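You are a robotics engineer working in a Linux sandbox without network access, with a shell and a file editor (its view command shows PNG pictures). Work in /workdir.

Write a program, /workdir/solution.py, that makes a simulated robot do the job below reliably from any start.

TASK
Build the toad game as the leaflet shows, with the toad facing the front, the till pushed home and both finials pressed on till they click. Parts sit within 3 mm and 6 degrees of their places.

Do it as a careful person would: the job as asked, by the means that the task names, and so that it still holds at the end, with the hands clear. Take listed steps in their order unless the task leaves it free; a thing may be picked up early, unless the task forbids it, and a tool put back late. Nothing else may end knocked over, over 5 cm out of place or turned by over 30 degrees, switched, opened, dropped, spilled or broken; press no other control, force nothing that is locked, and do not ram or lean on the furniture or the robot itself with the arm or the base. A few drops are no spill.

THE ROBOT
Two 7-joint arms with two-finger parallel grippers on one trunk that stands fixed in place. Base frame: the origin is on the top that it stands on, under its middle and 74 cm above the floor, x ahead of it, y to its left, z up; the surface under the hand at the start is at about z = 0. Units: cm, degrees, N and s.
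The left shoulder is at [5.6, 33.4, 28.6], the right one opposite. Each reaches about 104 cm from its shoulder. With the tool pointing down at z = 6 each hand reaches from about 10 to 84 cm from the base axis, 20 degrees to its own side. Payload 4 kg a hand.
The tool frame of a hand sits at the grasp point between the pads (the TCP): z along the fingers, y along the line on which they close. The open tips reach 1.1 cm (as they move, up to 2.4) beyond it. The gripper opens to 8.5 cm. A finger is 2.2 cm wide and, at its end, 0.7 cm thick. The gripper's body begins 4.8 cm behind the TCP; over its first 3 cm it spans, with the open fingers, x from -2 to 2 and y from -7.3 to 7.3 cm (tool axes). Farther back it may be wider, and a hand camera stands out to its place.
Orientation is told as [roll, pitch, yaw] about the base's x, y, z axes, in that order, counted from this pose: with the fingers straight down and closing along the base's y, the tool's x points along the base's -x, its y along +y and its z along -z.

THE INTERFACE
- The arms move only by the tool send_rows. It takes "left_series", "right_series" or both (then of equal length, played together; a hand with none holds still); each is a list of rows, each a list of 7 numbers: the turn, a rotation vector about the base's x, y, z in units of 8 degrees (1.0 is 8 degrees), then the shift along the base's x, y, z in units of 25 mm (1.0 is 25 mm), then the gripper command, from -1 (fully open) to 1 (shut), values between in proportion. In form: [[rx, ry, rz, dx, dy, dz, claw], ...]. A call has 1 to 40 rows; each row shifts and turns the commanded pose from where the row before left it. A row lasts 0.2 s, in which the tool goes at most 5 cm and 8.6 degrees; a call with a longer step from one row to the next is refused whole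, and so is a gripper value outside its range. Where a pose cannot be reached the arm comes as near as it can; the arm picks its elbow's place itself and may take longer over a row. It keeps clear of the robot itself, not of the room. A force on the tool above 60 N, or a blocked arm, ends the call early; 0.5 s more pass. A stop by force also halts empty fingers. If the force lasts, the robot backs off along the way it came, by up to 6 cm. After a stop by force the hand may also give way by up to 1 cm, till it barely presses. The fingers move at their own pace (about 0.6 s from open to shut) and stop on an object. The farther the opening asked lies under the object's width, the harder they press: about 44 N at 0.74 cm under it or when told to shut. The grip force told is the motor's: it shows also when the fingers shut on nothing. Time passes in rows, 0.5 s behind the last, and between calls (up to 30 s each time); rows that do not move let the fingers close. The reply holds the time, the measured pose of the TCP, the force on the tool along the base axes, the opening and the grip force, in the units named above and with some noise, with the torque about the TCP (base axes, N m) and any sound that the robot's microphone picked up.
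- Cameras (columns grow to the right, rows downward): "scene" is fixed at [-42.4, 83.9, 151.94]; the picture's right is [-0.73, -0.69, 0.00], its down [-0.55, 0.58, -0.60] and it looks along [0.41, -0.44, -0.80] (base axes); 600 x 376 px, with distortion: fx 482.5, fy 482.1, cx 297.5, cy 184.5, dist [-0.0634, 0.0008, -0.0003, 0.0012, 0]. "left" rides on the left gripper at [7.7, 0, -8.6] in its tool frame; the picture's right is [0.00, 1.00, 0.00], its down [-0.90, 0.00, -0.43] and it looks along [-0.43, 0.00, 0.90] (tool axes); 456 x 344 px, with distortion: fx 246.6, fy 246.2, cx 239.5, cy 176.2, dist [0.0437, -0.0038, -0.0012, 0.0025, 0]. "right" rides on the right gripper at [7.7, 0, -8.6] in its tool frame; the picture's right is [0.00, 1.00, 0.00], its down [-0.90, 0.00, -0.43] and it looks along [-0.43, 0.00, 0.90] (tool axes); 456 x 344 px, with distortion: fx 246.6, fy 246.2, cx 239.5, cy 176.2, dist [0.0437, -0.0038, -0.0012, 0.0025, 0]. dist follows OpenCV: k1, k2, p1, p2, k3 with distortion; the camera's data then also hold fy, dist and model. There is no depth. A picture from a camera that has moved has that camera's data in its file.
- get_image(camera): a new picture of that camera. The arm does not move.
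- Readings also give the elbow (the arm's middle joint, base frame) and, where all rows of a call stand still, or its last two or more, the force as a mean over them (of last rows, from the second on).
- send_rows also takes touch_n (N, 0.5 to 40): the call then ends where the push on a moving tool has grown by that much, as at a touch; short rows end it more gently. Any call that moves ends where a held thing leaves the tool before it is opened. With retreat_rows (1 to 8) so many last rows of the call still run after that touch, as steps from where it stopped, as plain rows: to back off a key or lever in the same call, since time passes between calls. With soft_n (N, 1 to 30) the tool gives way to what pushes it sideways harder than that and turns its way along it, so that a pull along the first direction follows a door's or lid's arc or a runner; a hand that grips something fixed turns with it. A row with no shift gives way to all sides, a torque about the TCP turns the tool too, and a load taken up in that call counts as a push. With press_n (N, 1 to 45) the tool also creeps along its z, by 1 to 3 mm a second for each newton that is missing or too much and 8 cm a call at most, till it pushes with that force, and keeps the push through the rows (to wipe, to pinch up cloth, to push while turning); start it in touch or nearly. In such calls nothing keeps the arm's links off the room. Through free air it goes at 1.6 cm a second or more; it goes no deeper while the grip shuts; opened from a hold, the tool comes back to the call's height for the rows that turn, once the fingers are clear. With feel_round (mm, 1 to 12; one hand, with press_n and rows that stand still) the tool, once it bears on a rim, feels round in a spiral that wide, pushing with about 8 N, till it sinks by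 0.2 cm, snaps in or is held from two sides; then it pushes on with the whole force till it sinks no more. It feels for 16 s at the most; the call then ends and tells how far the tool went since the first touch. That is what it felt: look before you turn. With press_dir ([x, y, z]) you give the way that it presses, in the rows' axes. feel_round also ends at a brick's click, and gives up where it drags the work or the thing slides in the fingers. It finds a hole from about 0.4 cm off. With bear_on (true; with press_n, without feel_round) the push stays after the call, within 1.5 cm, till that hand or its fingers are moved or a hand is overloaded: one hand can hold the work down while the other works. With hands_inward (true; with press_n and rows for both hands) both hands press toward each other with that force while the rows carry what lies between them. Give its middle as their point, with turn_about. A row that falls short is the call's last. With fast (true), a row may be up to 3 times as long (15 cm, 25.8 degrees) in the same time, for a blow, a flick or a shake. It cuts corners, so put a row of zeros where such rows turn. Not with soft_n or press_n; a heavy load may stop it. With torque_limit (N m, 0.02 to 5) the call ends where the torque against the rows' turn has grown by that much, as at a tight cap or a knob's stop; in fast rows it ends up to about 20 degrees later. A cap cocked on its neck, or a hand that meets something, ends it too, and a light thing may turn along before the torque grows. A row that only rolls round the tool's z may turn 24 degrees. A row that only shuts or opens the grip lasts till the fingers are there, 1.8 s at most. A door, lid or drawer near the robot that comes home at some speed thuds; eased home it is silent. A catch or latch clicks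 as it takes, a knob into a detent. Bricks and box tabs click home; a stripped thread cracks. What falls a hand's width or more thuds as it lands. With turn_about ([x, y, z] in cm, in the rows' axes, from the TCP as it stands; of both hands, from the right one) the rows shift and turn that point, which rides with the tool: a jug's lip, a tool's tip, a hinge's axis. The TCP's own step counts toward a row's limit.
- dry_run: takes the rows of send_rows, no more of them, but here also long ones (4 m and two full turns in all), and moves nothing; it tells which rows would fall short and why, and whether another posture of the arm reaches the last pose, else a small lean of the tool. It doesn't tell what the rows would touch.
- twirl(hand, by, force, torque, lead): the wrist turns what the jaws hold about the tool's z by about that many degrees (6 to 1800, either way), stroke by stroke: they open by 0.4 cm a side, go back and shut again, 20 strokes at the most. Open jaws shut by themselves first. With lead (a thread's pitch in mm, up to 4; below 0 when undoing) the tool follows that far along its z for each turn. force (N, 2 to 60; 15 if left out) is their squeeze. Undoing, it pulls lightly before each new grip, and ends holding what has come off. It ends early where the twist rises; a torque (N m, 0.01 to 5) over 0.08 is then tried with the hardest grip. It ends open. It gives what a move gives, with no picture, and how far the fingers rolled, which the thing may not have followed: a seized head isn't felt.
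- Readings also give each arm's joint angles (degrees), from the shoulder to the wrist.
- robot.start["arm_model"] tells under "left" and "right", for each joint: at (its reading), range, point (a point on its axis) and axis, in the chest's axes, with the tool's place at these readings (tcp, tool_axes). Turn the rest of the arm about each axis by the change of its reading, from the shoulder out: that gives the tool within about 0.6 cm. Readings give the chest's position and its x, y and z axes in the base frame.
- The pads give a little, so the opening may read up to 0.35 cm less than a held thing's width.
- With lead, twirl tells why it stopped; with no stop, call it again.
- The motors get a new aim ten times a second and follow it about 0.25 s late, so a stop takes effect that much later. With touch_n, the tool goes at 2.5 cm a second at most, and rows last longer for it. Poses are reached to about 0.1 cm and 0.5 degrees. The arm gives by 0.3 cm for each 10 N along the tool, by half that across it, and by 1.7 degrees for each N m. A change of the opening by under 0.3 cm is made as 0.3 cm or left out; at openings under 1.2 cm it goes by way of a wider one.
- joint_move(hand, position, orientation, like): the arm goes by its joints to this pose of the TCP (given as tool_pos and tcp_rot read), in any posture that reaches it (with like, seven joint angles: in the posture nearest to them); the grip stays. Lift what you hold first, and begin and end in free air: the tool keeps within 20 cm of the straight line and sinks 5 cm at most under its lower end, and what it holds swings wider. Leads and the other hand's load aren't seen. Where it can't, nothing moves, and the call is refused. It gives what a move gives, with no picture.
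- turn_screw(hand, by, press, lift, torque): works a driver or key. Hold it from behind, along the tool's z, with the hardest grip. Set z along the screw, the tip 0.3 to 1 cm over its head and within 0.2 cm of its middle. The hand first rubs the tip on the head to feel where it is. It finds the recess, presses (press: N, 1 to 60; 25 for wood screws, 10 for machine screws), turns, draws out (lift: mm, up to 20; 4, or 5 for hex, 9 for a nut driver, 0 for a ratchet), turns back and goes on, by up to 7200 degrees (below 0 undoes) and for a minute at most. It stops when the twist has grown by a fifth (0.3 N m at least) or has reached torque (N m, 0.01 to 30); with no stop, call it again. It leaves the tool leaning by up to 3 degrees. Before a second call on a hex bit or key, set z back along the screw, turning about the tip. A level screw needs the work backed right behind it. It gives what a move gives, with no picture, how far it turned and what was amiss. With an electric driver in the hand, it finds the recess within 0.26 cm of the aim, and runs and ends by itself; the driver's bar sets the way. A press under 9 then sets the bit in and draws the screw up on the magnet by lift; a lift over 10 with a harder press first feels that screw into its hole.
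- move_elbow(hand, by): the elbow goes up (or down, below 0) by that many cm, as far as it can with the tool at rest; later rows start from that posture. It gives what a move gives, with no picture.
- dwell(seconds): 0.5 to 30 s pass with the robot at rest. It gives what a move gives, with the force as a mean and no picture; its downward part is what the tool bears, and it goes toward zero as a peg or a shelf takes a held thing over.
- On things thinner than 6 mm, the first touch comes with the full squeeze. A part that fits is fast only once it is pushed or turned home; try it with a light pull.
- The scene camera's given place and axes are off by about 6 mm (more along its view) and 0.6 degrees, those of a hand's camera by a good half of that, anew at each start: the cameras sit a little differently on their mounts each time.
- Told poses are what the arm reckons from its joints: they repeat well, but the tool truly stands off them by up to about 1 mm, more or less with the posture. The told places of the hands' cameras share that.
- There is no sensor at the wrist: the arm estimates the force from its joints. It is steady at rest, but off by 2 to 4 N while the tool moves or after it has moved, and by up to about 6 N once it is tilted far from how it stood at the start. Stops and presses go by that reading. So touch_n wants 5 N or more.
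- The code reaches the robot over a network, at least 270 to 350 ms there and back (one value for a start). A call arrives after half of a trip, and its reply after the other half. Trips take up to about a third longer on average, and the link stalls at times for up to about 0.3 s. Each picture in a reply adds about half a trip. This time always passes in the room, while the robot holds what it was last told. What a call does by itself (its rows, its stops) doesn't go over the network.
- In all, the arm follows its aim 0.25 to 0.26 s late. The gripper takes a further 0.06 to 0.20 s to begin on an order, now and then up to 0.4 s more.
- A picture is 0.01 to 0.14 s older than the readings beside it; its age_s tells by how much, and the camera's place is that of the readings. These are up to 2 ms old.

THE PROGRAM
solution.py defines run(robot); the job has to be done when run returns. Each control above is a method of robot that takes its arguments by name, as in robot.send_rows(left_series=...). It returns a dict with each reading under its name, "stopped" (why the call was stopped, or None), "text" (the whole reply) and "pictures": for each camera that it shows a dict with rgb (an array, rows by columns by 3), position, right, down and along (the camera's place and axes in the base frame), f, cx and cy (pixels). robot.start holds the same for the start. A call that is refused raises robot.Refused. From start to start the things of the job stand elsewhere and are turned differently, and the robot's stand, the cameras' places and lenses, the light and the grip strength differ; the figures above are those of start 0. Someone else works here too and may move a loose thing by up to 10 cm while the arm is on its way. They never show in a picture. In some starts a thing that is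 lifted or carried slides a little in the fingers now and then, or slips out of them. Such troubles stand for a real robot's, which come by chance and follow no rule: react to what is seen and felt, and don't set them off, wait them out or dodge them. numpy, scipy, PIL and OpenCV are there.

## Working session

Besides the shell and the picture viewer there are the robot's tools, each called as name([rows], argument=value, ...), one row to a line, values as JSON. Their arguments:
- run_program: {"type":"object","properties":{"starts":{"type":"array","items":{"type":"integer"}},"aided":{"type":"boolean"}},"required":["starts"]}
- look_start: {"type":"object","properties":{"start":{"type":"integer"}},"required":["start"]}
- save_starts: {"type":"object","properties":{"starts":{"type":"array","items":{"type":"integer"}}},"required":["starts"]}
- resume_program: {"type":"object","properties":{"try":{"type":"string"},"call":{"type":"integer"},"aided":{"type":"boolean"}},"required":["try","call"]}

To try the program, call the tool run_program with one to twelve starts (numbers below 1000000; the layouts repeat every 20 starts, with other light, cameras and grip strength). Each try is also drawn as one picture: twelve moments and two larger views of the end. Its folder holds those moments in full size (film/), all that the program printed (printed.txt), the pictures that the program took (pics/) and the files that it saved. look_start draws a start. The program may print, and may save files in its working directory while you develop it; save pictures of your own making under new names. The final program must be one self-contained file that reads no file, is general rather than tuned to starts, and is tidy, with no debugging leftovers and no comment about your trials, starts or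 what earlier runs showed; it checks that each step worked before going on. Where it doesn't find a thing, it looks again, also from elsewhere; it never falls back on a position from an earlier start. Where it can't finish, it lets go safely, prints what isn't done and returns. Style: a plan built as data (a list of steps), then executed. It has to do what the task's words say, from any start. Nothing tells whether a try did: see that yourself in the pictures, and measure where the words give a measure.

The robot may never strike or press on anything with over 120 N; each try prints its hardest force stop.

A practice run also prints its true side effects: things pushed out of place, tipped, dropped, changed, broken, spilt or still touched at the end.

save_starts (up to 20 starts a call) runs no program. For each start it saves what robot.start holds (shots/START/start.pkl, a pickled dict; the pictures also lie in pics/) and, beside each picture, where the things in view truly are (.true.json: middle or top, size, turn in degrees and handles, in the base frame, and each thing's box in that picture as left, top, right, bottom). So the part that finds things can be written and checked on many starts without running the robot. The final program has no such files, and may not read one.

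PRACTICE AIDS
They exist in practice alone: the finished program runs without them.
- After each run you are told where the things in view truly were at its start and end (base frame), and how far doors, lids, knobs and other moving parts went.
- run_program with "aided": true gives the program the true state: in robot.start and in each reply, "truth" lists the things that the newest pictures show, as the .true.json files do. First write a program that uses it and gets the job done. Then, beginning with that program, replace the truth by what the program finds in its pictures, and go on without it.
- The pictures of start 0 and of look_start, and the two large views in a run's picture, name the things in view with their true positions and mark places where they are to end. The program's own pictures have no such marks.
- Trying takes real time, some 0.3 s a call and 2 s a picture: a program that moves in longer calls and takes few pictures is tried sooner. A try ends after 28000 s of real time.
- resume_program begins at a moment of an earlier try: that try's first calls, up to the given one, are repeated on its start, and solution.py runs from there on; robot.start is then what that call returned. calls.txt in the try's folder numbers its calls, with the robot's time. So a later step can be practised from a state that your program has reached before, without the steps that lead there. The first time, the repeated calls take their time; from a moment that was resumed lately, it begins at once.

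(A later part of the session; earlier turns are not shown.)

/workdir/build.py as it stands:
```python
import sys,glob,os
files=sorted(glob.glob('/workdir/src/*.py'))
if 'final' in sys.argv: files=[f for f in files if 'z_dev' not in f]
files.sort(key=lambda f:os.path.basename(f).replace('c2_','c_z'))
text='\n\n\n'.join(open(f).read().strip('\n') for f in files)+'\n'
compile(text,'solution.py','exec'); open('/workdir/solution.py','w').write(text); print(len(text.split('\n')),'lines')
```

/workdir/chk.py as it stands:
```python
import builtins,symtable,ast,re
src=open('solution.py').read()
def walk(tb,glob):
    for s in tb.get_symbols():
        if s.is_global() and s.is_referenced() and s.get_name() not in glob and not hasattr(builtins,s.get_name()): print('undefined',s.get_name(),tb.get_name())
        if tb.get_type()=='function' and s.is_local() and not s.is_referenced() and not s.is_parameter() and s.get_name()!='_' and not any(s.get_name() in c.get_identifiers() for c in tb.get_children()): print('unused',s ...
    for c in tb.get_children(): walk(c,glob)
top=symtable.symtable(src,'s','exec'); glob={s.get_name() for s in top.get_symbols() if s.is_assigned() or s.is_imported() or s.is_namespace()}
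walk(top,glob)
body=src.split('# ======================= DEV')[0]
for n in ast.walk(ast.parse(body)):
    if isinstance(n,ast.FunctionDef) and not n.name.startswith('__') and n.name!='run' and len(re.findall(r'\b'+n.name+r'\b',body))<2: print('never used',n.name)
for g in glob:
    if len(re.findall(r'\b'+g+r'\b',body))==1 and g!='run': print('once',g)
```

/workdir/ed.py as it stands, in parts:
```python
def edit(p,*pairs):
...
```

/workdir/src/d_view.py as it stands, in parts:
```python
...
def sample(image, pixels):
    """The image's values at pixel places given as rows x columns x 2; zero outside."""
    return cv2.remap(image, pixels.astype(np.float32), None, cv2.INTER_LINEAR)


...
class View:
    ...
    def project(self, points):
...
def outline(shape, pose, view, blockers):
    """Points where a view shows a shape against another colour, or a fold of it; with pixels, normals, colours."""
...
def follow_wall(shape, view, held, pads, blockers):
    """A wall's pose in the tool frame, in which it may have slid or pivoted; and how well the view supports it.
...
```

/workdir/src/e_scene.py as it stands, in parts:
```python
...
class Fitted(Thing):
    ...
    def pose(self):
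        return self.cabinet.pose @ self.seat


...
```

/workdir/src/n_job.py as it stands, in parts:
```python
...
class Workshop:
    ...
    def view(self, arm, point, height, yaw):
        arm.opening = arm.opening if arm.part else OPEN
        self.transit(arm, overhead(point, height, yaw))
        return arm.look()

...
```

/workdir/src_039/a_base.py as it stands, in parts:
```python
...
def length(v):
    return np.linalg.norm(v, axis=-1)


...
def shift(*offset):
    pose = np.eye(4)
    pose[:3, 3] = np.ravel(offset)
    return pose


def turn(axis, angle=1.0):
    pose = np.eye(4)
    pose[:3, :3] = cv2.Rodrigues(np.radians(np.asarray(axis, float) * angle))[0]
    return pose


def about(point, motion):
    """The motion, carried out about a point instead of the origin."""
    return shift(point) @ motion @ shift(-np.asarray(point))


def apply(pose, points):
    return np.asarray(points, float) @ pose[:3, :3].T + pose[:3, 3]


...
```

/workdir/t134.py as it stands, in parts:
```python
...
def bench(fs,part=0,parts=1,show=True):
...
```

```bash
cd /workdir; cat > e5.py <<'E'
from ed import edit
edit('d_view',(('def follow_wall(','def follow_till('),'''def follow_wall(shape, view, held, pads, blockers):
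    """A wall's pose in the tool frame, in which it may have slid or pivoted; and how well the view supports it.

    The hand sees it edge on, with glare along it. Its seeming width tells a slide from a pivot, and the edges
    across it then fix the pose.
    """
    def moved(values):
        return about(pads, shift(values[0], 0, values[1]) @ turn(Y, values[2])) @ held

    logs, best = np.log(view.light + 0.05), np.zeros(3)
    down, sideways = (length(cv2.Sobel(logs, -1, *order)) for order in ((0, 1), (1, 0)))
    rows, columns = down / (down + 1.2), sideways / (cv2.dilate(sideways, np.ones((1, 7), np.uint8)) + 1)
    for weight, spans in ((7, np.s_[-0.6:0.61:0.1, -0.9:3.1:0.15, -12:12.1:0.75]),
                          (3, np.s_[-0.12:0.13:0.03, -0.3:0.31:0.025, -1:1.1:0.125])):
        points, _, normals, _ = outline(shape, view.tool @ moved(best), view, blockers)
        across = np.abs(normals[:, 1]) > 0.7
        if np.sum(~across) < 8:
            return held, 0
        trials = best + np.mgrid[spans].reshape(3, -1).T
        pivots = Rotation.from_rotvec(trials[:, 2:] * Y, degrees=True).as_matrix()
        places = (apply(held, points) - pads) @ pivots.transpose(0, 2, 1) + pads + (trials[:, :2] @ [X, Z])[:, None]
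        pixels = view.project(apply(view.tool, places))
        flanks = (pixels - 0.85 * normals)[:, ~across]      # blur makes the wall look a little thin
        width = np.max([sample(columns, flanks + (side, 0)).mean(1) for side in np.linspace(-1.5, 1.5, 5)], axis=0)
        support = weight * width + 0.25 * sample(rows, pixels) @ across
        doubt = 0.12 * np.log1p(np.sum((trials * (10, 10, 1)) ** 2, axis=1)) + 3 * trials[:, 0] ** 2
        best = trials[np.argmax(support - doubt)]
    return moved(best), support.max() / (weight + 0.25 * across.sum())


def follow_till('''))
E
cat ed.py; cp src/d_view.py tmp/d_view_before.py
```

```text
def edit(p,*pairs):
    p='/workdir/src/'+p+'.py'; s=open(p).read()
    for a,b in pairs:
        if isinstance(a,tuple):
            i=s.index(a[0]); j=s.index(a[1],i) if a[1] else len(s); s=s[:i]+b+s[j:]
        else:
            assert s.count(a)==1,(p,a,s.count(a)); s=s.replace(a,b)
    open(p,'w').write(s)
```

```bash
cd /workdir; sed -i "s/^def follow_till('''))/'''))/" e5.py; python e5.py; grep -n "def follow_till" -B4 src/d_view.py; cat > t138.py <<'E'
from t134 import *
np.set_printoptions(suppress=True)
bench(dict(n=follow_wall),int(sys.argv[1]),2)
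E
export OMP_NUM_THREADS=1; (python t138.py 0 > tmp/o0.txt & python t138.py 1 > tmp/o1.txt; wait); sort -n tmp/o0.txt tmp/o1.txt | grep -v " 221 [46]"
```

```text
343-        best = trials[np.argmax(support - doubt)]
344-    return moved(best), support.max() / (weight + 0.25 * across.sum())
345-
346-
347:def follow_till(shape, view, held, pads, blockers):
n steady bad 0 115 | slid bad 13 26 | syn bad 2 38 | sd [0.12 0.08 0.33] sup [0.35 0.48 0.52 0.6 ] t 0.27
n steady bad 1 119 | slid bad 13 22 | syn bad 1 39 | sd [0.12 0.1  0.45] sup [0.43 0.47 0.51 0.6 ] t 0.27
156 037 183 52 s rec  [ 0.   0.6 -1. ] | n:[ 0.   0.6 -1. ] 0.53*
157 037 183 53 s rec  [ 0.1  0.6 -1. ] | n:[ 0.1  0.6 -0.9] 0.52*
158 037 183 54 s rec  [ 0.   0.6 -0.1] | n:[ 0.   0.6 -0.2] 0.56*
162 037 184 33 b syn  [0.4 1.7 1.6] | n:[0.3 0.6 3. ] 0.69*
193 038 183 86 s rec  [ 0.6  0.  -0.7] | n:[ 0.6  0.  -0.6] 0.35 
194 038 183 87 s nom  [ 0.6  0.2 -1.6] | n:[ 0.6  0.1 -3.4] 0.37*
195 038 183 88 s nom  [ 0.6  0.2 -1.8] | n:[ 0.6  0.1 -3.2] 0.40*
213 040 221 39 b nom  [0.3 2.3 0.4] | n:[ 0.2  3.  -9.9] 0.51*
227 040 221 56 b rec  [  0.7   2.8 -16.8] | n:[ 0.6  0.5 -4.2] 0.51*
228 040 221 57 b rec  [  0.5   2.8 -16.8] | n:[ 0.4  0.8 -4.8] 0.45*
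229 040 221 58 b nom  [0.5 1.9 1.4] | n:[ 0.3  0.6 -3.5] 0.47*
230 040 221 59 b nom  [  1.4   2.7 -20.9] | n:[  1.4   2.7 -20.6] 0.35*
258 040 234 56 s rec  [-0.1  0.3  1.4] | n:[-0.2 -0.2  3.9] 0.52*
261 040 236 45 s syn  [-0.1  0.3 -0.5] | n:[-0.2 -0.4  4.5] 0.50*
264 040 236 61 s nom  [ 0.3 -0.8  2.2] | n:[ 0.2 -0.8  0.9] 0.54*
265 040 236 62 s nom  [ 0.4 -0.8  2.2] | n:[ 0.3 -0.8  0.9] 0.54*
266 040 236 63 s nom  [ 0.3 -0.8  2.1] | n:[ 0.2 -0.7  0.8] 0.55*
267 040 236 64 s nom  [ 0.3 -0.8  1.9] | n:[ 0.3 -0.9  0.9] 0.51*
279 019 118 51 s syn  [0.7 1.7 3.3] | n:[ 0.7 -0.5  6.8] 0.64*
280 018 76 69 b rec  [-0.1 -0.7 -8.6] | n:[-0.2 -0.4 -3.5] 0.53*
```

```bash
cd /workdir; python build.py final; python chk.py | grep -v unused; awk 'length>120' solution.py; cp solution.py tmp/final_041.py; rm -rf src_041; cp -r src src_041; grep -n "def give_turn" -A3 solution.py
```

```text
2438 lines
1816:    def give_turn(self, arm):
1817-        """Clears the table's airspace for one arm."""
1818-        self.park(arm.other)
1819-
```

run_program(starts=[228,221,369,398,339,336,395,323,309,328,306,383])

```text
start 228: the program ran to its end; ended at 1080 s after 548 calls; force stops 0; side effects: none; picture: runs/046_start228/film.png
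truly, at the start (base frame, cm): toad game cabinet middle [31.3, 6.6, 7.9], turned -93.0 degrees; back wall middle [34.0, 34.5, 5.0], turned 0.0 degrees; side wall middle [34.0, 29.0, 4.6], turned 0.0 degrees; side wall middle [34.0, 23.5, 4.6], turned 0.0 degrees; brass toad middle [35.4, -16.8, 3.5], turned -91.0 degrees; brass mill middle [41.8, -17.0, 1.9], turned -91.0 degrees; brass bridge middle [35.9, -24.1, 2.7], turned -1.0 degrees; brass bridge middle [35.8, -29.3, 2.7], turned -1.0 degrees; score till middle [27.2, -22.7, 2.3], turned -91.0 degrees; brass finial middle [42.2, -25.5, 2.4], turned -91.0 degrees; brass finial middle [42.1, -30.0, 2.4], turned -91.0 degrees; wall board rack middle [34.0, 29.0, 1.1], turned -90.0 degrees; brass parts board middle [33.7, -22.8, 1.0], turned -91.0 degrees; toad game leaflet middle [60.2, -30.5, 13.3], turned -95.0 degrees
truly, at the end (base frame, cm): toad game cabinet middle [31.3, 6.6, 7.9], turned -93.0 degrees; back wall middle [39.1, 6.2, 11.2], turned 87.0 degrees; side wall middle [30.7, -3.3, 10.8], turned -3.0 degrees; side wall middle [31.9, 16.6, 10.8], turned -3.0 degrees; brass toad middle [33.6, 6.5, 9.1], turned -93.0 degrees; brass mill middle [26.7, 6.9, 8.8], turned 86.0 degrees; brass bridge middle [27.4, 12.8, 8.3], turned -93.0 degrees; brass bridge middle [26.8, 1.0, 8.6], turned -93.0 degrees; score till middle [24.0, 7.0, 2.9], turned -93.0 degrees; brass finial middle [39.7, 16.1, 16.6], turned 46.0 degrees; brass finial middle [38.6, -3.7, 16.6], turned -88.0 degrees; wall board rack middle [34.0, 28.9, 1.1], turned -90.0 degrees; toad game leaflet middle [60.2, -30.5, 13.3], turned -95.0 degrees; brass parts board middle [33.6, -22.8, 1.0], turned -91.0 degrees
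right bridge: the bridge slipped out of the fingers
right bridge: the bridge can't be brought on as it is held
right finial: the finial slipped out of the fingers
right finial: the finial slipped out of the fingers
The toad game is built.

start 221: the program ran to its end; ended at 1228 s after 601 calls; force stops 0; side effects: none; picture: runs/046_start221/film.png
truly, at the start (base frame, cm): toad game cabinet middle [37.2, 11.1, 7.9], turned 4.0 degrees; back wall middle [34.0, 39.5, 5.0], turned 0.0 degrees; side wall middle [34.0, 34.0, 4.6], turned 0.0 degrees; side wall middle [34.0, 28.5, 4.6], turned 0.0 degrees; brass toad middle [36.6, -10.9, 3.5], turned -86.0 degrees; brass mill middle [43.0, -10.5, 1.9], turned -86.0 degrees; brass bridge middle [37.7, -18.1, 2.7], turned 4.0 degrees; brass bridge middle [38.1, -23.3, 2.7], turned 4.0 degrees; score till middle [29.0, -17.5, 2.3], turned -86.0 degrees; brass finial middle [44.1, -18.9, 2.4], turned -86.0 degrees; brass finial middle [44.4, -23.4, 2.4], turned -86.0 degrees; toad game leaflet middle [60.9, -22.7, 13.3], turned -90.0 degrees; brass parts board middle [35.5, -17.0, 1.0], turned -86.0 degrees; wall board rack middle [34.0, 34.0, 1.1], turned -90.0 degrees
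truly, at the end (base frame, cm): toad game cabinet middle [37.2, 11.1, 7.9], turned 4.0 degrees; back wall middle [36.7, 19.1, 11.2], turned -176.0 degrees; side wall middle [47.0, 11.8, 10.8], turned 94.0 degrees; side wall middle [27.3, 10.6, 10.8], turned 93.0 degrees; brass toad middle [37.0, 13.6, 9.1], turned 4.0 degrees; brass mill middle [37.4, 6.5, 8.8], turned -176.0 degrees; brass bridge middle [31.4, 6.6, 8.3], turned -176.0 degrees; brass bridge middle [43.5, 7.4, 8.3], turned -176.0 degrees; score till middle [37.7, 3.9, 2.9], turned 4.0 degrees; brass finial middle [26.8, 18.4, 16.6], turned 16.0 degrees; brass finial middle [46.6, 19.6, 16.6], turned -175.0 degrees; wall board rack middle [34.0, 34.0, 1.1], turned -90.0 degrees
right bridge: the right bridge won't go in
right bridge: the bridge slipped out of the fingers
right bridge: the right bridge won't go in
right bridge: the bridge slipped out of the fingers
right bridge: the bridge slipped out of the fingers
The toad game is built.

start 369: the program ran to its end; ended at 975 s after 486 calls; force stops 0; side effects: none; picture: runs/046_start369/film.png
truly, at the start (base frame, cm): toad game cabinet middle [31.9, 0.4, 7.9], turned 5.0 degrees; back wall middle [29.0, 34.5, 5.0], turned 0.0 degrees; side wall middle [29.0, 29.0, 4.6], turned 0.0 degrees; side wall middle [29.0, 23.5, 4.6], turned 0.0 degrees; brass toad middle [31.1, -16.0, 3.5], turned -90.0 degrees; brass mill middle [37.5, -16.0, 1.9], turned -90.0 degrees; brass bridge middle [33.4, -23.2, 2.7], turned 108.0 degrees; brass bridge middle [31.7, -28.4, 2.7], turned 0.0 degrees; score till middle [23.0, -22.0, 2.3], turned -90.0 degrees; brass finial middle [37.5, -26.5, 1.9], turned -159.0 degrees; brass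 finial middle [37.7, -30.6, 2.0], turned 55.0 degrees; toad game leaflet middle [56.3, -22.2, 13.3], turned -89.0 degrees; brass parts board middle [29.5, -22.0, 1.0], turned -90.0 degrees
truly, at the end (base frame, cm): toad game cabinet middle [31.9, 0.4, 7.9], turned 5.0 degrees; back wall middle [31.3, 8.3, 11.2], turned 5.0 degrees; side wall middle [41.7, 1.3, 10.8], turned 95.0 degrees; side wall middle [22.0, -0.3, 10.8], turned 95.0 degrees; brass toad middle [31.7, 2.9, 9.1], turned 4.0 degrees; brass mill middle [32.3, -4.2, 8.8], turned 5.0 degrees; brass bridge middle [26.3, -4.3, 8.3], turned 5.0 degrees; brass bridge middle [38.2, -3.2, 8.3], turned -175.0 degrees; score till middle [32.5, -6.9, 2.9], turned 5.0 degrees; brass finial middle [41.1, 9.1, 16.6], turned -157.0 degrees; brass finial middle [21.4, 7.5, 16.6], turned -19.0 degrees; wall board rack middle [29.0, 29.0, 1.1], turned -90.0 degrees
The toad game is built.

start 398: the program ran to its end; ended at 742 s after 402 calls; force stops 0; side effects: none; picture: runs/046_start398/film.png
truly, at the start (base frame, cm): toad game cabinet middle [34.3, 14.5, 7.9], turned -96.0 degrees; back wall middle [34.0, 44.5, 5.0], turned 0.0 degrees; side wall middle [34.0, 39.0, 4.6], turned 0.0 degrees; side wall middle [34.0, 33.5, 4.6], turned 0.0 degrees; brass toad middle [37.5, -7.0, 3.5], turned -93.0 degrees; brass mill middle [43.9, -7.3, 1.9], turned -93.0 degrees; brass bridge middle [36.9, -13.5, 2.7], turned 79.0 degrees; brass bridge middle [37.5, -19.4, 2.7], turned -3.0 degrees; score till middle [29.1, -12.7, 2.3], turned -93.0 degrees; brass finial middle [44.0, -15.8, 2.4], turned -93.0 degrees; brass finial middle [43.8, -20.3, 2.4], turned -93.0 degrees; brass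 parts board middle [35.6, -13.0, 1.0], turned -93.0 degrees; toad game leaflet middle [61.0, -18.5, 13.3], turned -92.0 degrees; wall board rack middle [34.0, 39.0, 1.1], turned -90.0 degrees
truly, at the end (base frame, cm): toad game cabinet middle [34.3, 14.5, 7.9], turned -96.0 degrees; back wall middle [42.1, 13.8, 11.2], turned 84.0 degrees; side wall middle [33.3, 4.8, 10.8], turned -6.0 degrees; side wall middle [35.3, 24.4, 10.8], turned -6.0 degrees; brass toad middle [36.6, 14.3, 9.1], turned -96.0 degrees; brass mill middle [29.7, 15.0, 8.8], turned -96.0 degrees; brass bridge middle [30.7, 20.9, 8.3], turned 84.0 degrees; brass bridge middle [29.5, 9.0, 8.3], turned 84.0 degrees; score till middle [27.0, 15.3, 2.9], turned -96.0 degrees; brass finial middle [43.1, 23.6, 16.6], turned 178.0 degrees; brass finial middle [41.2, 3.9, 16.6], turned -161.0 degrees; wall board rack middle [34.0, 39.0, 1.1], turned -90.0 degrees
The toad game is built.

start 339: the program ran to its end; ended at 900 s after 472 calls; force stops 0; side effects: none; picture: runs/046_start339/film.png
truly, at the start (base frame, cm): toad game cabinet middle [25.5, -5.5, 7.9], turned -116.0 degrees; back wall middle [34.0, 24.5, 5.0], turned 0.0 degrees; side wall middle [34.0, 19.0, 4.6], turned 0.0 degrees; side wall middle [34.0, 13.5, 4.6], turned 0.0 degrees; brass toad middle [37.0, -26.2, 3.5], turned -92.0 degrees; brass mill middle [43.4, -26.5, 1.9], turned -92.0 degrees; brass bridge middle [37.3, -33.4, 2.7], turned -2.0 degrees; brass bridge middle [37.4, -36.8, 2.7], turned -7.0 degrees; score till middle [28.7, -31.9, 2.3], turned -92.0 degrees; brass finial middle [42.8, -32.9, 1.9], turned -84.0 degrees; brass finial middle [43.0, -50.0, 1.1], turned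 -60.0 degrees; toad game leaflet middle [60.0, -31.6, 13.3], turned -90.0 degrees; brass parts board middle [35.2, -32.1, 1.0], turned -92.0 degrees; wall board rack middle [34.0, 19.0, 1.1], turned -90.0 degrees
truly, at the end (base frame, cm): toad game cabinet middle [25.6, -5.6, 7.9], turned -116.0 degrees; back wall middle [32.6, -9.0, 11.2], turned 64.0 degrees; side wall middle [21.3, -14.5, 10.8], turned -26.0 degrees; side wall middle [30.0, 3.2, 10.8], turned -26.0 degrees; brass toad middle [27.8, -6.6, 9.1], turned -116.0 degrees; brass mill middle [21.4, -3.6, 8.8], turned 64.0 degrees; brass bridge middle [24.5, 1.6, 8.3], turned 64.0 degrees; brass bridge middle [19.2, -9.1, 8.3], turned 64.0 degrees; score till middle [19.0, -2.3, 2.9], turned -116.0 degrees; brass parts board middle [35.2, -32.1, 1.0], turned -92.0 degrees; toad game leaflet middle [60.0, -31.6, 13.3], turned -90.0 degrees
The toad game is built.

start 336: the program ran to its end; ended at 772 s after 417 calls; force stops 0; side effects: none; picture: runs/046_start336/film.png
truly, at the start (base frame, cm): toad game cabinet middle [28.8, 2.0, 7.9], turned 180.0 degrees; back wall middle [34.0, 34.5, 5.0], turned 0.0 degrees; side wall middle [34.0, 29.0, 4.6], turned 0.0 degrees; side wall middle [34.0, 23.5, 4.6], turned 0.0 degrees; brass toad middle [36.1, -15.7, 3.5], turned -92.0 degrees; brass mill middle [42.5, -16.0, 1.9], turned -92.0 degrees; brass bridge middle [37.6, -21.1, 2.7], turned -109.0 degrees; brass bridge middle [36.2, -28.2, 2.7], turned -2.0 degrees; score till middle [25.6, -21.7, 2.3], turned -58.0 degrees; brass finial middle [42.6, -24.5, 2.4], turned -92.0 degrees; brass finial middle [42.4, -29.0, 2.4], turned -92.0 degrees; toad game leaflet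 middle [60.5, -29.9, 13.3], turned -88.0 degrees; brass parts board middle [34.2, -21.7, 1.0], turned -92.0 degrees; wall board rack middle [34.0, 29.0, 1.1], turned -90.0 degrees
truly, at the end (base frame, cm): toad game cabinet middle [28.9, 2.0, 7.9], turned 180.0 degrees; back wall middle [28.8, -6.0, 11.2], turned -180.0 degrees; side wall middle [19.0, 1.9, 10.8], turned -90.0 degrees; side wall middle [38.8, 1.9, 10.8], turned -90.0 degrees; brass toad middle [28.8, -0.4, 9.1], turned 180.0 degrees; brass mill middle [28.9, 6.5, 8.8], turned 0.0 degrees; brass bridge middle [34.9, 6.2, 8.3], turned -180.0 degrees; brass bridge middle [22.9, 6.2, 8.3], turned 0.0 degrees; score till middle [29.0, 9.3, 2.9], turned 180.0 degrees; brass finial middle [18.9, -5.9, 16.6], turned 96.0 degrees; wall board rack middle [34.0, 29.0, 1.1], turned -90.0 degrees; toad game leaflet middle [60.5, -29.9, 13.3], turned -88.0 degrees
The toad game is built.

start 395: the program ran to its end; ended at 1121 s after 568 calls; force stops 0; side effects: none; picture: runs/046_start395/film.png
truly, at the start (base frame, cm): toad game cabinet middle [32.2, 4.3, 7.9], turned -21.0 degrees; back wall middle [34.0, 34.5, 5.0], turned 0.0 degrees; side wall middle [34.0, 29.0, 4.6], turned 0.0 degrees; side wall middle [34.0, 23.5, 4.6], turned 0.0 degrees; brass toad middle [36.9, -17.3, 3.5], turned -90.0 degrees; brass mill middle [43.3, -17.4, 1.9], turned -90.0 degrees; brass bridge middle [37.4, -24.5, 2.7], turned 0.0 degrees; brass bridge middle [37.4, -29.7, 2.7], turned 0.0 degrees; score till middle [26.9, -24.3, 2.3], turned 10.0 degrees; brass finial middle [43.7, -25.9, 2.4], turned -90.0 degrees; brass finial middle [44.8, -32.0, 2.1], turned -80.0 degrees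; toad game leaflet middle [60.1, -27.4, 13.3], turned -96.0 degrees; brass parts board middle [35.2, -23.3, 1.0], turned -90.0 degrees; wall board rack middle [34.0, 29.0, 1.1], turned -90.0 degrees
truly, at the end (base frame, cm): toad game cabinet middle [32.2, 4.3, 7.9], turned -21.0 degrees; back wall middle [35.1, 11.7, 11.2], turned -21.0 degrees; side wall middle [41.5, 0.9, 10.8], turned 69.0 degrees; side wall middle [23.0, 7.9, 10.8], turned 69.0 degrees; brass toad middle [33.1, 6.6, 9.1], turned -21.0 degrees; brass mill middle [30.6, 0.0, 8.8], turned 160.0 degrees; brass bridge middle [36.4, -1.7, 8.3], turned -21.0 degrees; brass bridge middle [25.1, 2.5, 8.3], turned -21.0 degrees; score till middle [29.7, -2.5, 2.9], turned -21.0 degrees; brass finial middle [25.8, 15.2, 16.6], turned 20.0 degrees; brass finial middle [44.3, 8.2, 16.6], turned -124.0 degrees; wall board rack middle [34.0, 29.0, 1.1], turned -90.0 degrees; toad game leaflet middle [60.1, -27.4, 13.3], turned -96.0 degrees; brass parts board middle [35.3, -23.3, 1.0], turned -90.0 degrees
mill: the mill slipped out of the fingers
left bridge: the fingers didn't get hold of the bridge
right finial: the fingers didn't get hold of the finial
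right finial: the finial slipped out of the fingers
The toad game is built.

start 323: the program ran to its end; ended at 803 s after 427 calls; force stops 0; side effects: none; picture: runs/046_start323/film.png
truly, at the start (base frame, cm): toad game cabinet middle [37.0, 8.6, 7.9], turned -15.0 degrees; back wall middle [34.0, 39.5, 5.0], turned 0.0 degrees; side wall middle [34.0, 34.0, 4.6], turned 0.0 degrees; side wall middle [34.0, 28.5, 4.6], turned 0.0 degrees; brass toad middle [36.1, -11.0, 3.5], turned -90.0 degrees; brass mill middle [42.5, -11.0, 1.9], turned -90.0 degrees; brass bridge middle [36.7, -18.2, 2.7], turned 0.0 degrees; brass bridge middle [35.2, -25.5, 2.7], turned -11.0 degrees; score till middle [25.9, -15.6, 2.3], turned 102.0 degrees; brass finial middle [41.8, -18.1, 1.9], turned -98.0 degrees; brass finial middle [43.0, -24.0, 2.4], turned -90.0 degrees; toad game leaflet middle [59.9, -27.3, 13.3], turned -90.0 degrees; brass parts board middle [34.5, -17.0, 1.0], turned -90.0 degrees; wall board rack middle [34.0, 34.0, 1.1], turned -90.0 degrees
truly, at the end (base frame, cm): toad game cabinet middle [37.0, 8.6, 7.9], turned -15.0 degrees; back wall middle [39.1, 16.3, 11.2], turned -15.0 degrees; side wall middle [46.5, 6.0, 10.8], turned 75.0 degrees; side wall middle [27.4, 11.3, 10.8], turned 75.0 degrees; brass toad middle [37.6, 11.0, 9.1], turned -15.0 degrees; brass mill middle [35.8, 4.2, 8.8], turned 164.0 degrees; brass bridge middle [30.0, 6.2, 8.3], turned -16.0 degrees; brass bridge middle [41.6, 3.0, 8.3], turned -15.0 degrees; score till middle [35.0, 1.6, 2.9], turned -15.0 degrees; brass finial middle [48.6, 13.6, 16.6], turned -175.0 degrees; brass finial middle [29.5, 18.9, 16.6], turned -175.0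 degrees; wall board rack middle [34.0, 34.1, 1.1], turned -90.0 degrees; toad game leaflet middle [59.9, -27.3, 13.3], turned -90.0 degrees
right finial: the finial slipped out of the fingers
The toad game is built.

start 309: the program ran to its end; ended at 975 s after 508 calls; force stops 0; side effects: none; picture: runs/046_start309/film.png
truly, at the start (base frame, cm): toad game cabinet middle [31.9, 0.4, 7.9], turned 5.0 degrees; back wall middle [29.0, 34.5, 5.0], turned 0.0 degrees; side wall middle [29.0, 29.0, 4.6], turned 0.0 degrees; side wall middle [29.0, 23.5, 4.6], turned 0.0 degrees; brass toad middle [31.1, -16.0, 3.5], turned -90.0 degrees; brass mill middle [37.5, -16.0, 1.9], turned -90.0 degrees; brass bridge middle [33.4, -23.2, 2.7], turned 108.0 degrees; brass bridge middle [31.7, -28.4, 2.7], turned 0.0 degrees; score till middle [23.0, -22.0, 2.3], turned -90.0 degrees; brass finial middle [37.5, -26.5, 1.9], turned -159.0 degrees; brass finial middle [37.7, -30.6, 2.0], turned 55.0 degrees; toad game leaflet middle [56.3, -22.2, 13.3], turned -89.0 degrees; brass parts board middle [29.5, -22.0, 1.0], turned -90.0 degrees
truly, at the end (base frame, cm): toad game cabinet middle [31.9, 0.5, 7.9], turned 4.0 degrees; back wall middle [31.3, 8.3, 11.2], turned 4.0 degrees; side wall middle [41.8, 1.3, 10.8], turned 94.0 degrees; side wall middle [22.0, -0.2, 10.8], turned 94.0 degrees; brass toad middle [31.7, 2.9, 9.1], turned 4.0 degrees; brass mill middle [32.3, -4.1, 8.8], turned -177.0 degrees; brass bridge middle [26.3, -4.1, 8.3], turned -176.0 degrees; brass bridge middle [38.2, -3.2, 8.3], turned -176.0 degrees; score till middle [32.4, -6.8, 2.9], turned 4.0 degrees; brass finial middle [41.2, 9.1, 16.6], turned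 -17.0 degrees; brass finial middle [21.4, 7.6, 16.6], turned -33.0 degrees; wall board rack middle [29.0, 29.0, 1.1], turned -90.0 degrees
The toad game is built.

start 328: the program ran to its end; ended at 749 s after 401 calls; force stops 0; side effects: none; picture: runs/046_start328/film.png
truly, at the start (base frame, cm): toad game cabinet middle [31.3, 6.6, 7.9], turned -93.0 degrees; back wall middle [34.0, 34.5, 5.0], turned 0.0 degrees; side wall middle [34.0, 29.0, 4.6], turned 0.0 degrees; side wall middle [34.0, 23.5, 4.6], turned 0.0 degrees; brass toad middle [35.4, -16.9, 3.5], turned -91.0 degrees; brass mill middle [41.8, -17.0, 1.9], turned -91.0 degrees; brass bridge middle [35.9, -24.1, 2.7], turned -1.0 degrees; brass bridge middle [35.8, -29.3, 2.7], turned -1.0 degrees; score till middle [27.2, -22.7, 2.3], turned -91.0 degrees; brass finial middle [42.2, -25.5, 2.4], turned -91.0 degrees; brass finial middle [42.1, -30.0, 2.4], turned -91.0 degrees; toad game leaflet middle [60.2, -30.5, 13.3], turned -95.0 degrees; brass parts board middle [33.7, -22.8, 1.0], turned -91.0 degrees; wall board rack middle [34.0, 29.0, 1.1], turned -90.0 degrees
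truly, at the end (base frame, cm): toad game cabinet middle [31.3, 6.6, 7.9], turned -93.0 degrees; back wall middle [39.2, 6.2, 11.2], turned 87.0 degrees; side wall middle [30.8, -3.2, 10.8], turned -3.0 degrees; side wall middle [31.9, 16.5, 10.8], turned -3.0 degrees; brass toad middle [33.7, 6.5, 9.1], turned -93.0 degrees; brass mill middle [26.7, 6.9, 8.8], turned 88.0 degrees; brass bridge middle [27.4, 12.9, 8.3], turned -93.0 degrees; brass bridge middle [26.8, 0.9, 8.3], turned 87.0 degrees; score till middle [24.0, 7.1, 2.9], turned -93.0 degrees; brass finial middle [38.6, -3.7, 16.6], turned 7.0 degrees; brass finial middle [39.7, 16.1, 16.6], turned -157.0 degrees; wall board rack middle [34.0, 29.0, 1.1], turned -90.0 degrees; toad game leaflet middle [60.2, -30.5, 13.3], turned -95.0 degrees; brass parts board middle [33.7, -22.8, 1.0], turned -91.0 degrees
The toad game is built.

start 306: the program ran to its end; ended at 809 s after 425 calls; force stops 0; side effects: none; picture: runs/046_start306/film.png
truly, at the start (base frame, cm): toad game cabinet middle [32.1, 9.0, 7.9], turned 178.0 degrees; back wall middle [34.0, 34.5, 5.0], turned 0.0 degrees; side wall middle [34.0, 29.0, 4.6], turned 0.0 degrees; side wall middle [34.0, 23.5, 4.6], turned 0.0 degrees; brass toad middle [37.7, -16.8, 3.5], turned -95.0 degrees; brass mill middle [44.1, -17.4, 1.9], turned -95.0 degrees; brass bridge middle [37.7, -24.0, 2.7], turned -5.0 degrees; brass bridge middle [36.9, -27.0, 2.7], turned -175.0 degrees; score till middle [29.1, -22.0, 2.3], turned -95.0 degrees; brass finial middle [43.8, -25.9, 2.4], turned -95.0 degrees; brass finial middle [43.4, -30.4, 2.4], turned -95.0 degrees; toad game leaflet middle [61.3, -24.8, 13.3], turned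 -91.0 degrees; brass parts board middle [35.6, -22.6, 1.0], turned -95.0 degrees; wall board rack middle [34.0, 29.0, 1.1], turned -90.0 degrees
truly, at the end (base frame, cm): toad game cabinet middle [31.9, 5.8, 7.9], turned 177.0 degrees; back wall middle [31.5, -2.0, 11.2], turned -3.0 degrees; side wall middle [22.1, 6.5, 10.8], turned -93.0 degrees; side wall middle [41.8, 5.3, 10.8], turned -93.0 degrees; brass toad middle [31.7, 3.5, 9.1], turned 177.0 degrees; brass mill middle [32.1, 10.5, 8.8], turned 177.0 degrees; brass bridge middle [38.1, 9.7, 8.3], turned -3.0 degrees; brass bridge middle [26.2, 10.4, 8.3], turned 177.0 degrees; wall board rack middle [34.0, 28.9, 1.1], turned -90.0 degrees; brass parts board middle [35.6, -22.6, 1.0], turned -95.0 degrees
left bridge: a part isn't where it was seen
The toad game is built.

start 383: the program ran to its end; ended at 850 s after 430 calls; force stops 0; side effects: none; picture: runs/046_start383/film.png
truly, at the start (base frame, cm): toad game cabinet middle [37.0, 8.6, 7.9], turned -15.0 degrees; back wall middle [34.0, 39.5, 5.0], turned 0.0 degrees; side wall middle [34.0, 34.0, 4.6], turned 0.0 degrees; side wall middle [34.0, 28.5, 4.6], turned 0.0 degrees; brass toad middle [36.1, -11.0, 3.5], turned -90.0 degrees; brass mill middle [42.5, -11.0, 1.9], turned -90.0 degrees; brass bridge middle [36.7, -18.2, 2.7], turned 0.0 degrees; brass bridge middle [35.2, -25.5, 2.7], turned -11.0 degrees; score till middle [25.9, -15.6, 2.3], turned 102.0 degrees; brass finial middle [41.8, -18.1, 1.9], turned -98.0 degrees; brass finial middle [43.0, -24.0, 2.4], turned -90.0 degrees; toad game leaflet middle [59.9, -27.3, 13.3], turned -90.0 degrees; brass parts board middle [34.5, -17.0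, 1.0], turned -90.0 degrees; wall board rack middle [34.0, 34.0, 1.1], turned -90.0 degrees
truly, at the end (base frame, cm): toad game cabinet middle [37.0, 8.6, 7.9], turned -16.0 degrees; back wall middle [39.1, 16.2, 11.2], turned -16.0 degrees; side wall middle [46.5, 6.0, 10.8], turned 74.0 degrees; side wall middle [27.4, 11.3, 10.8], turned 74.0 degrees; brass toad middle [37.7, 10.9, 9.1], turned -16.0 degrees; brass mill middle [35.7, 4.2, 8.8], turned 164.0 degrees; brass bridge middle [30.0, 6.2, 8.3], turned -16.0 degrees; brass bridge middle [41.6, 2.9, 8.3], turned -15.0 degrees; score till middle [35.0, 1.6, 2.9], turned -16.0 degrees; brass finial middle [48.6, 13.6, 16.6], turned 152.0 degrees; brass finial middle [29.5, 18.9, 16.6], turned 14.0 degrees; wall board rack middle [34.0, 34.0, 1.1], turned -90.0 degrees; toad game leaflet middle [59.9, -27.3, 13.3], turned -90.0 degrees
The toad game is built.
```

```bash
cd /workdir; cat t97.py; ls runs/046_start228 runs/046_start228/pics | head -30; ls runs/046_start228/pics | wc -l; head -5 runs/046_start228/calls.txt; sed -n 148,185p src/c2_parts.py; sed -n 14,21p src/c2_parts.py
```

```text
import sys,glob
from PIL import Image, ImageDraw
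run=sys.argv[1]; ss=sys.argv[2:]
rows=[]
for s in ss:
    fs=sorted(glob.glob(f'runs/{run}_start{s}/pics/*.png'))[-2:]
    ims=[Image.open(f).convert('RGB').resize((912,688),Image.LANCZOS) for f in fs]
    for im,f in zip(ims,fs): ImageDraw.Draw(im).text((5,5),f,fill=(255,0,0))
    W=Image.new('RGB',(1824,688))
    for i,im in enumerate(ims): W.paste(im,(912*i,0))
    W.save(f'tmp/rev_{s}.png')
runs/046_start228:
calls.txt
film
film.png
pics
printed.txt
solution.py

runs/046_start228/pics:
000_left.json
000_left.png
000_right.json
000_right.png
000_scene.json
000_scene.png
002_right.json
002_right.png
004_left.json
004_left.png
010_left.json
010_left.png
012_left.json
012_left.png
015_left.json
015_left.png
017_left.json
017_left.png
021_left.json
021_left.png
025_left.json
200
1 1.3 s send_rows
2 1.6 s get_image
3 3.8 s send_rows
4 4.1 s get_image
5 19.5 s joint_move
KINDS = {kind.name: kind for kind in [
    Kind("toad", TOAD, ["brass"], [(turn(*tilt), 360) for tilt in ((X, 0), (X, -85), (X, 80), (Y, 96), (Y, -96))],
         TOAD_GRIPS, steady=10),
    Kind("mill", MILL, ["brass"], [(SAME, 180)], MILL_GRIPS,
         twins=[turn(X, angle) @ half for angle in range(0, 360, 90) for half in (SAME, HALF_TURN)]),
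    Kind("bridge", BRIDGE, ["brass"], [(SAME, 180), (turn(X, 90), 360)], BRIDGE_GRIPS, [SAME, HALF_TURN], count=2),
    Kind("back wall", BACK_WALL, ["red"], [(SAME, 180), (turn(X, 90), 360)], BACK_WALL_GRIPS, [SAME, HALF_TURN],
         tops=[((0, 0, 8.3), 0.3)]),
    Kind("side wall", SIDE_WALL, ["red"], [(turn(X, tilt), 360) for tilt in (0, 90, -90)], SIDE_WALL_GRIPS, count=2,
         tops=[((5, 0, 7.6), 0.3), ((-2, 0, 4.92), 0.6)]),
    Kind("finial", FINIAL, ["brass"], [(SAME, 1), (turn(X, 101), 360)], FINIAL_GRIPS,
         twins=[turn(Z, angle) for angle in range(0, 360, 30)], count=2, steady=20, tops=[((0, 0, 3.25), 0.3)]),
    Kind("till", TILL, ["red", "brass"], [(turn(X, tilt), 360) for tilt in (0, -90, 173.5)], TILL_GRIPS)]}


# ---------------------------------------------------------------------------
# The plan, in the leaflet's order
# ---------------------------------------------------------------------------

# seat:   the part's place in the cabinet's frame
# insert: how the hand brings it there
# finish: what is left to do once the hand has let go
# gates:  where, counted from the seat, it enters a socket, a groove or an opening
# beside: a shift that sets a small part on the rim instead, to feel how deep it lies in the fingers
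Step = namedtuple("Step", "name kind seat insert finish gates beside", defaults=[None])
SOCKET, PIN, SIDE_GROOVES = [(0, 0, 0.6)], [(0, 0, 0.8)], [(0, -0.25, 8), (0, 0, 3)]
LENGTHWISE = turn(Z, 90)
PLAN = [
    Step("toad", KINDS["toad"], shift(0, 2.6, 6.4), "set in", "check facing", SOCKET, (0.6, 0.6, 0)),
    Step("mill", KINDS["mill"], shift(0, -4.6, 8.8), "set in", None, [(0, 0, 1.03)], (0, 0.58, 0)),
    Step("left bridge", KINDS["bridge"], shift(-6, -4.2, 6.4), "set in", None, SOCKET, (0, 0.6, 0)),
    Step("right bridge", KINDS["bridge"], shift(6, -4.2, 6.4), "set in", None, SOCKET, (0, 0.6, 0)),
    Step("back wall", KINDS["back wall"], shift(0, 7.9, DECK), "slide down", "press down", [(0, 0, 8)]),
    Step("left wall", KINDS["side wall"], shift(-9.9, 0, DECK) @ LENGTHWISE, "slide down", "press down", SIDE_GROOVES),
    Step("right wall", KINDS["side wall"], shift(9.9, 0, DECK) @ LENGTHWISE, "slide down", "press down", SIDE_GROOVES),
    Step("left finial", KINDS["finial"], shift(-9.9, 7.9, POST_TOP), "set in", "click on", PIN, (0, 0.6, 0)),
    Step("right finial", KINDS["finial"], shift(9.9, 7.9, POST_TOP), "set in", "click on", PIN, (0, 0.6, 0)),
    Step("till", KINDS["till"], shift(0, -9, 1.5), "slide in", "push home", [(0, -6, 0.2)])]


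def bridge_shape():
    spokes = [np.array([np.cos(a), np.sin(a)]) for a in np.radians(np.arange(0, 181, 30))]
    arch = [slab([radius * spoke + (0, 1.7) for spoke in pair for radius in (1.5, 2.1)], 0.7)
            for pair in zip(spokes, spokes[1:])]
    return Shape(0.2, brass=both_sides(box((1.5, 2.1), (-0.7, 0.7), (0, 1.7))) + arch)
```

View /workdir/runs/046_start228/film.png

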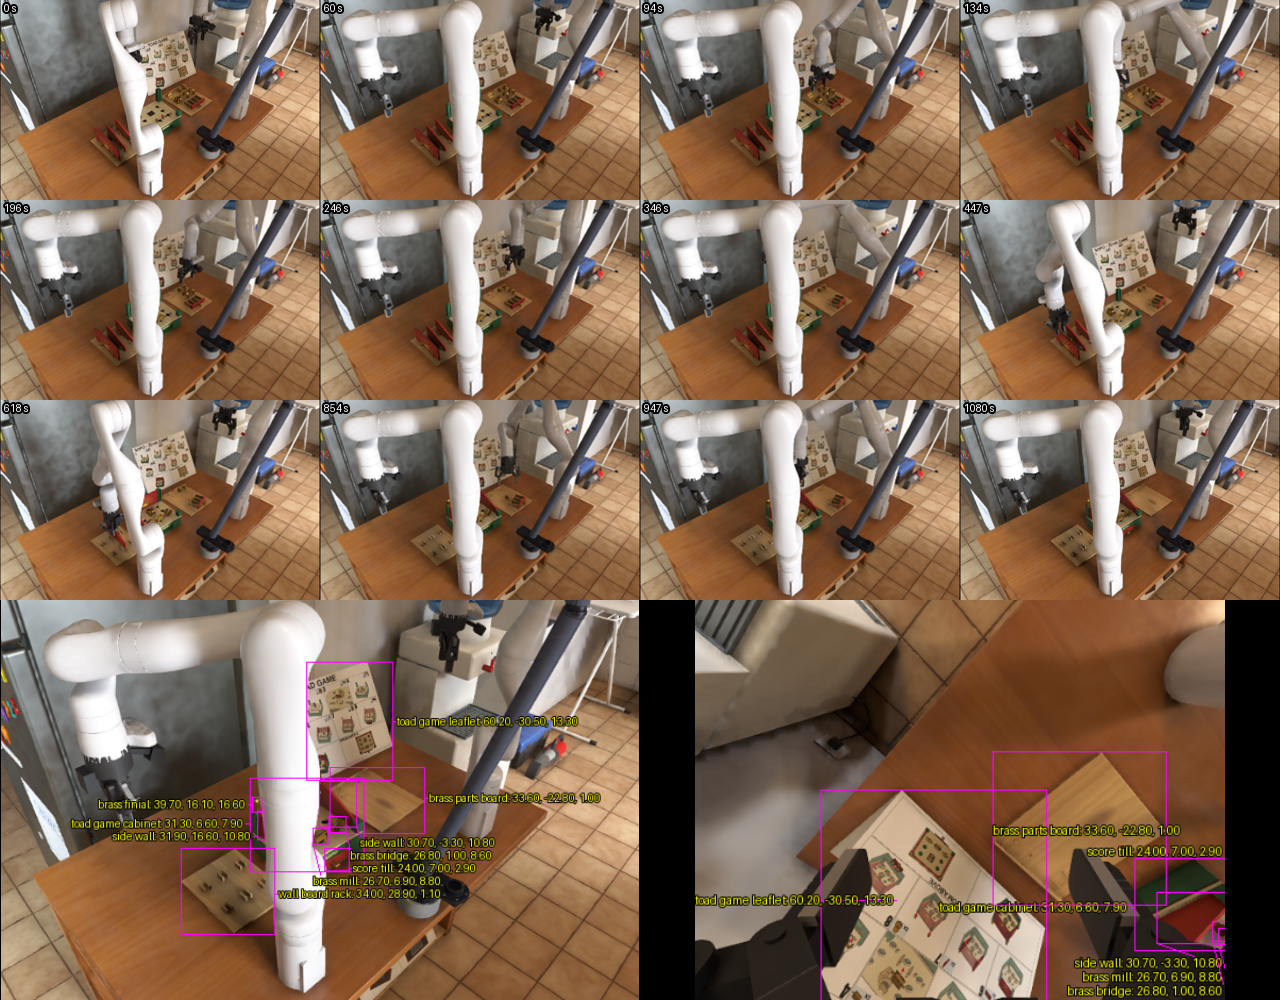

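```bash
cd /workdir; python t97.py 046 228; ls runs/046_start228/pics/*.png | xargs -n1 basename | tr '\n' ' '; sed -n 125,235p runs/046_start228/calls.txt | tr '\n' ';' | sed 's/send_rows/r/g; s/get_image/IMG/g'
```

```text
000_left.png 000_right.png 000_scene.png 002_right.png 004_left.png 010_left.png 012_left.png 015_left.png 017_left.png 021_left.png 025_left.png 030_right.png 032_right.png 035_right.png 038_right.png 041_right.png 055_right.png 061_right.png 070_right.png 073_right.png 075_right.png 079_right.png 093_right.png 098_right.png 113_right.png 116_right.png 126_right.png 132_right.png 148_right.png 152_right.png 162_right.png 164_right.png 167_right.png 169_right.png 171_right.png 174_right.png 177_right.png 195_right.png 198_right.png 200_right.png 213_right.png 218_right.png 227_right.png 233_right.png 245_right.png 250_left.png 261_left.png 263_left.png 265_left.png 270_left.png 277_left.png 291_left.png 298_left.png 301_left.png 304_left.png 308_left.png 310_left.png 314_left.png 322_left.png 347_left.png 358_left.png 360_left.png 362_left.png 366_left.png 368_left.png 373_left.png 380_left.png 405_right.png 417_right.png 422_right.png 433_right.png 445_right.png 456_right.png 458_right.png 460_right.png 463_right.png 465_right.png 474_right.png 476_right.png 478_right.png 480_right.png 482_right.png 499_right.png 501_right.png 504_right.png 513_right.png 518_right.png 529_right.png 541_right.png 554_right.png 556_right.png 558_right.png 566_right.png 569_right.png 572_right.png 578_right.png 580_right.png 586_right.png 595_right.png 597_right.png 125 247.3 s r;126 247.7 s IMG;127 249.5 s r;128 251.1 s r;129 252.9 s r;130 254.3 s r;131 255.9 s r;132 257.5 s r;133 261.2 s r;134 263.9 s r;135 264.2 s IMG;136 267.8 s r;137 268.1 s IMG;138 275.4 s r;139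 275.8 s IMG;140 281.0 s r;141 281.3 s IMG;142 284.1 s r;143 284.4 s IMG;144 290.3 s r;145 290.6 s IMG;146 307.8 s r;147 308.0 s IMG;148 309.8 s r;149 311.5 s r;150 312.7 s r;151 313.9 s r;152 315.1 s r;153 317.1 s r;154 318.5 s r;155 320.1 s r;156 321.8 s r;157 327.8 s r;158 329.6 s r;159 332.9 s r;160 334.4 s r;161 335.6 s r;162 337.4 s r;163 340.8 s r;164 341.2 s IMG;165 346.4 s r;166 346.7 s IMG;167 351.0 s r;168 351.3 s IMG;169 353.2 s r;170 355.0 s r;171 356.2 s r;172 357.5 s r;173 358.7 s r;174 360.5 s r;175 362.0 s r;176 363.6 s r;177 365.3 s r;178 372.3 s r;179 373.3 s r;180 373.7 s IMG;181 375.3 s r;182 377.4 s r;183 378.7 s r;184 379.7 s r;185 380.0 s IMG;186 381.2 s r;187 382.8 s r;188 384.1 s r;189 401.3 s r;190 402.3 s r;191 403.6 s r;192 405.1 s r;193 405.4 s IMG;194 406.6 s r;195 408.9 s r;196 410.2 s r;197 411.6 s r;198 412.6 s r;199 412.9 s IMG;200 414.1 s r;201 415.4 s r;202 416.6 s r;203 417.8 s r;204 419.7 s r;205 421.1 s r;206 422.3 s r;207 423.9 s r;208 425.3 s r;209 426.9 s r;210 427.3 s IMG;211 431.4 s r;212 437.1 s joint_move;213 438.1 s r;214 441.7 s r;215 442.0 s IMG;216 443.8 s r;217 445.0 s r;218 446.2 s r;219 447.4 s r;220 448.6 s r;221 452.1 s r;222 453.6 s r;223 455.2 s r;224 456.8 s r;225 457.2 s IMG;226 461.9 s r;227 462.3 s IMG;228 464.7 s r;229 465.0 s IMG;230 466.3 s r;231 475.1 s r;232 476.6 s r;233 476.9 s IMG;234 481.2 s r;235 482.6 s r;
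```

View /workdir/tmp/rev_228.png

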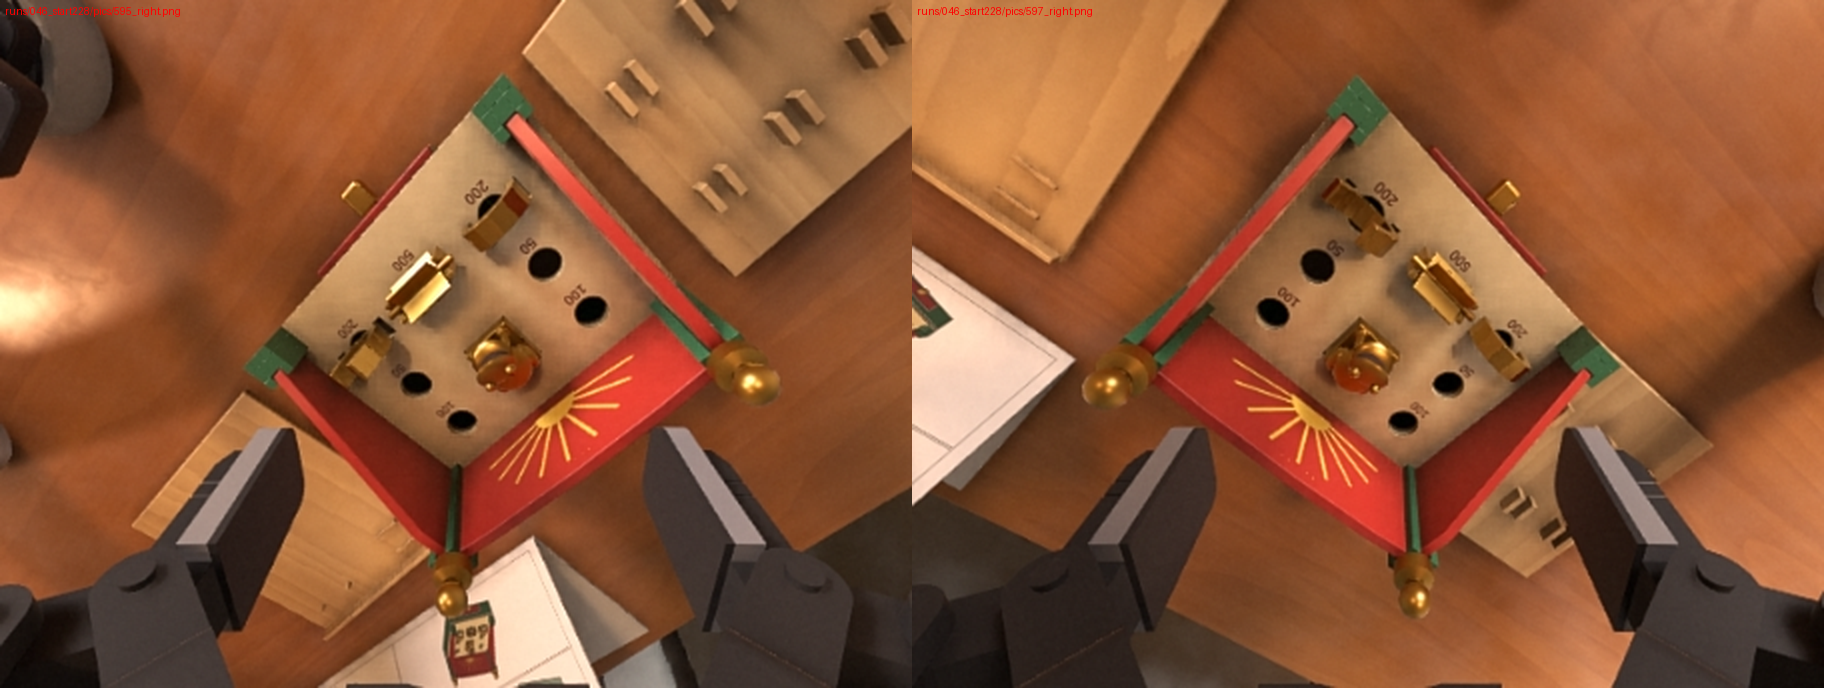

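```bash
cd /workdir; python - <<'E'
import cv2,numpy as np
d='runs/046_start228/pics/'
ims=[]
for n in ['174_right','177_right','195_right','198_right','200_right','213_right','218_right','227_right','233_right','245_right','263_left','291_left']:
    im=cv2.imread(d+n+'.png'); cv2.putText(im,n,(3,14),0,.55,(0,255,255),1); ims.append(im)
cv2.imwrite('tmp/a.png',np.vstack([np.hstack(ims[i:i+4]) for i in range(0,12,4)]))
a=cv2.resize(cv2.imread(d+'595_right.png')[145:210,150:215],None,fx=10,fy=10,interpolation=cv2.INTER_CUBIC)
b=cv2.resize(cv2.imread(d+'597_right.png')[75:140,195:260],None,fx=10,fy=10,interpolation=cv2.INTER_CUBIC)
cv2.imwrite('tmp/b.png',np.hstack([a,b]))
E
```

```text
(no output)
```

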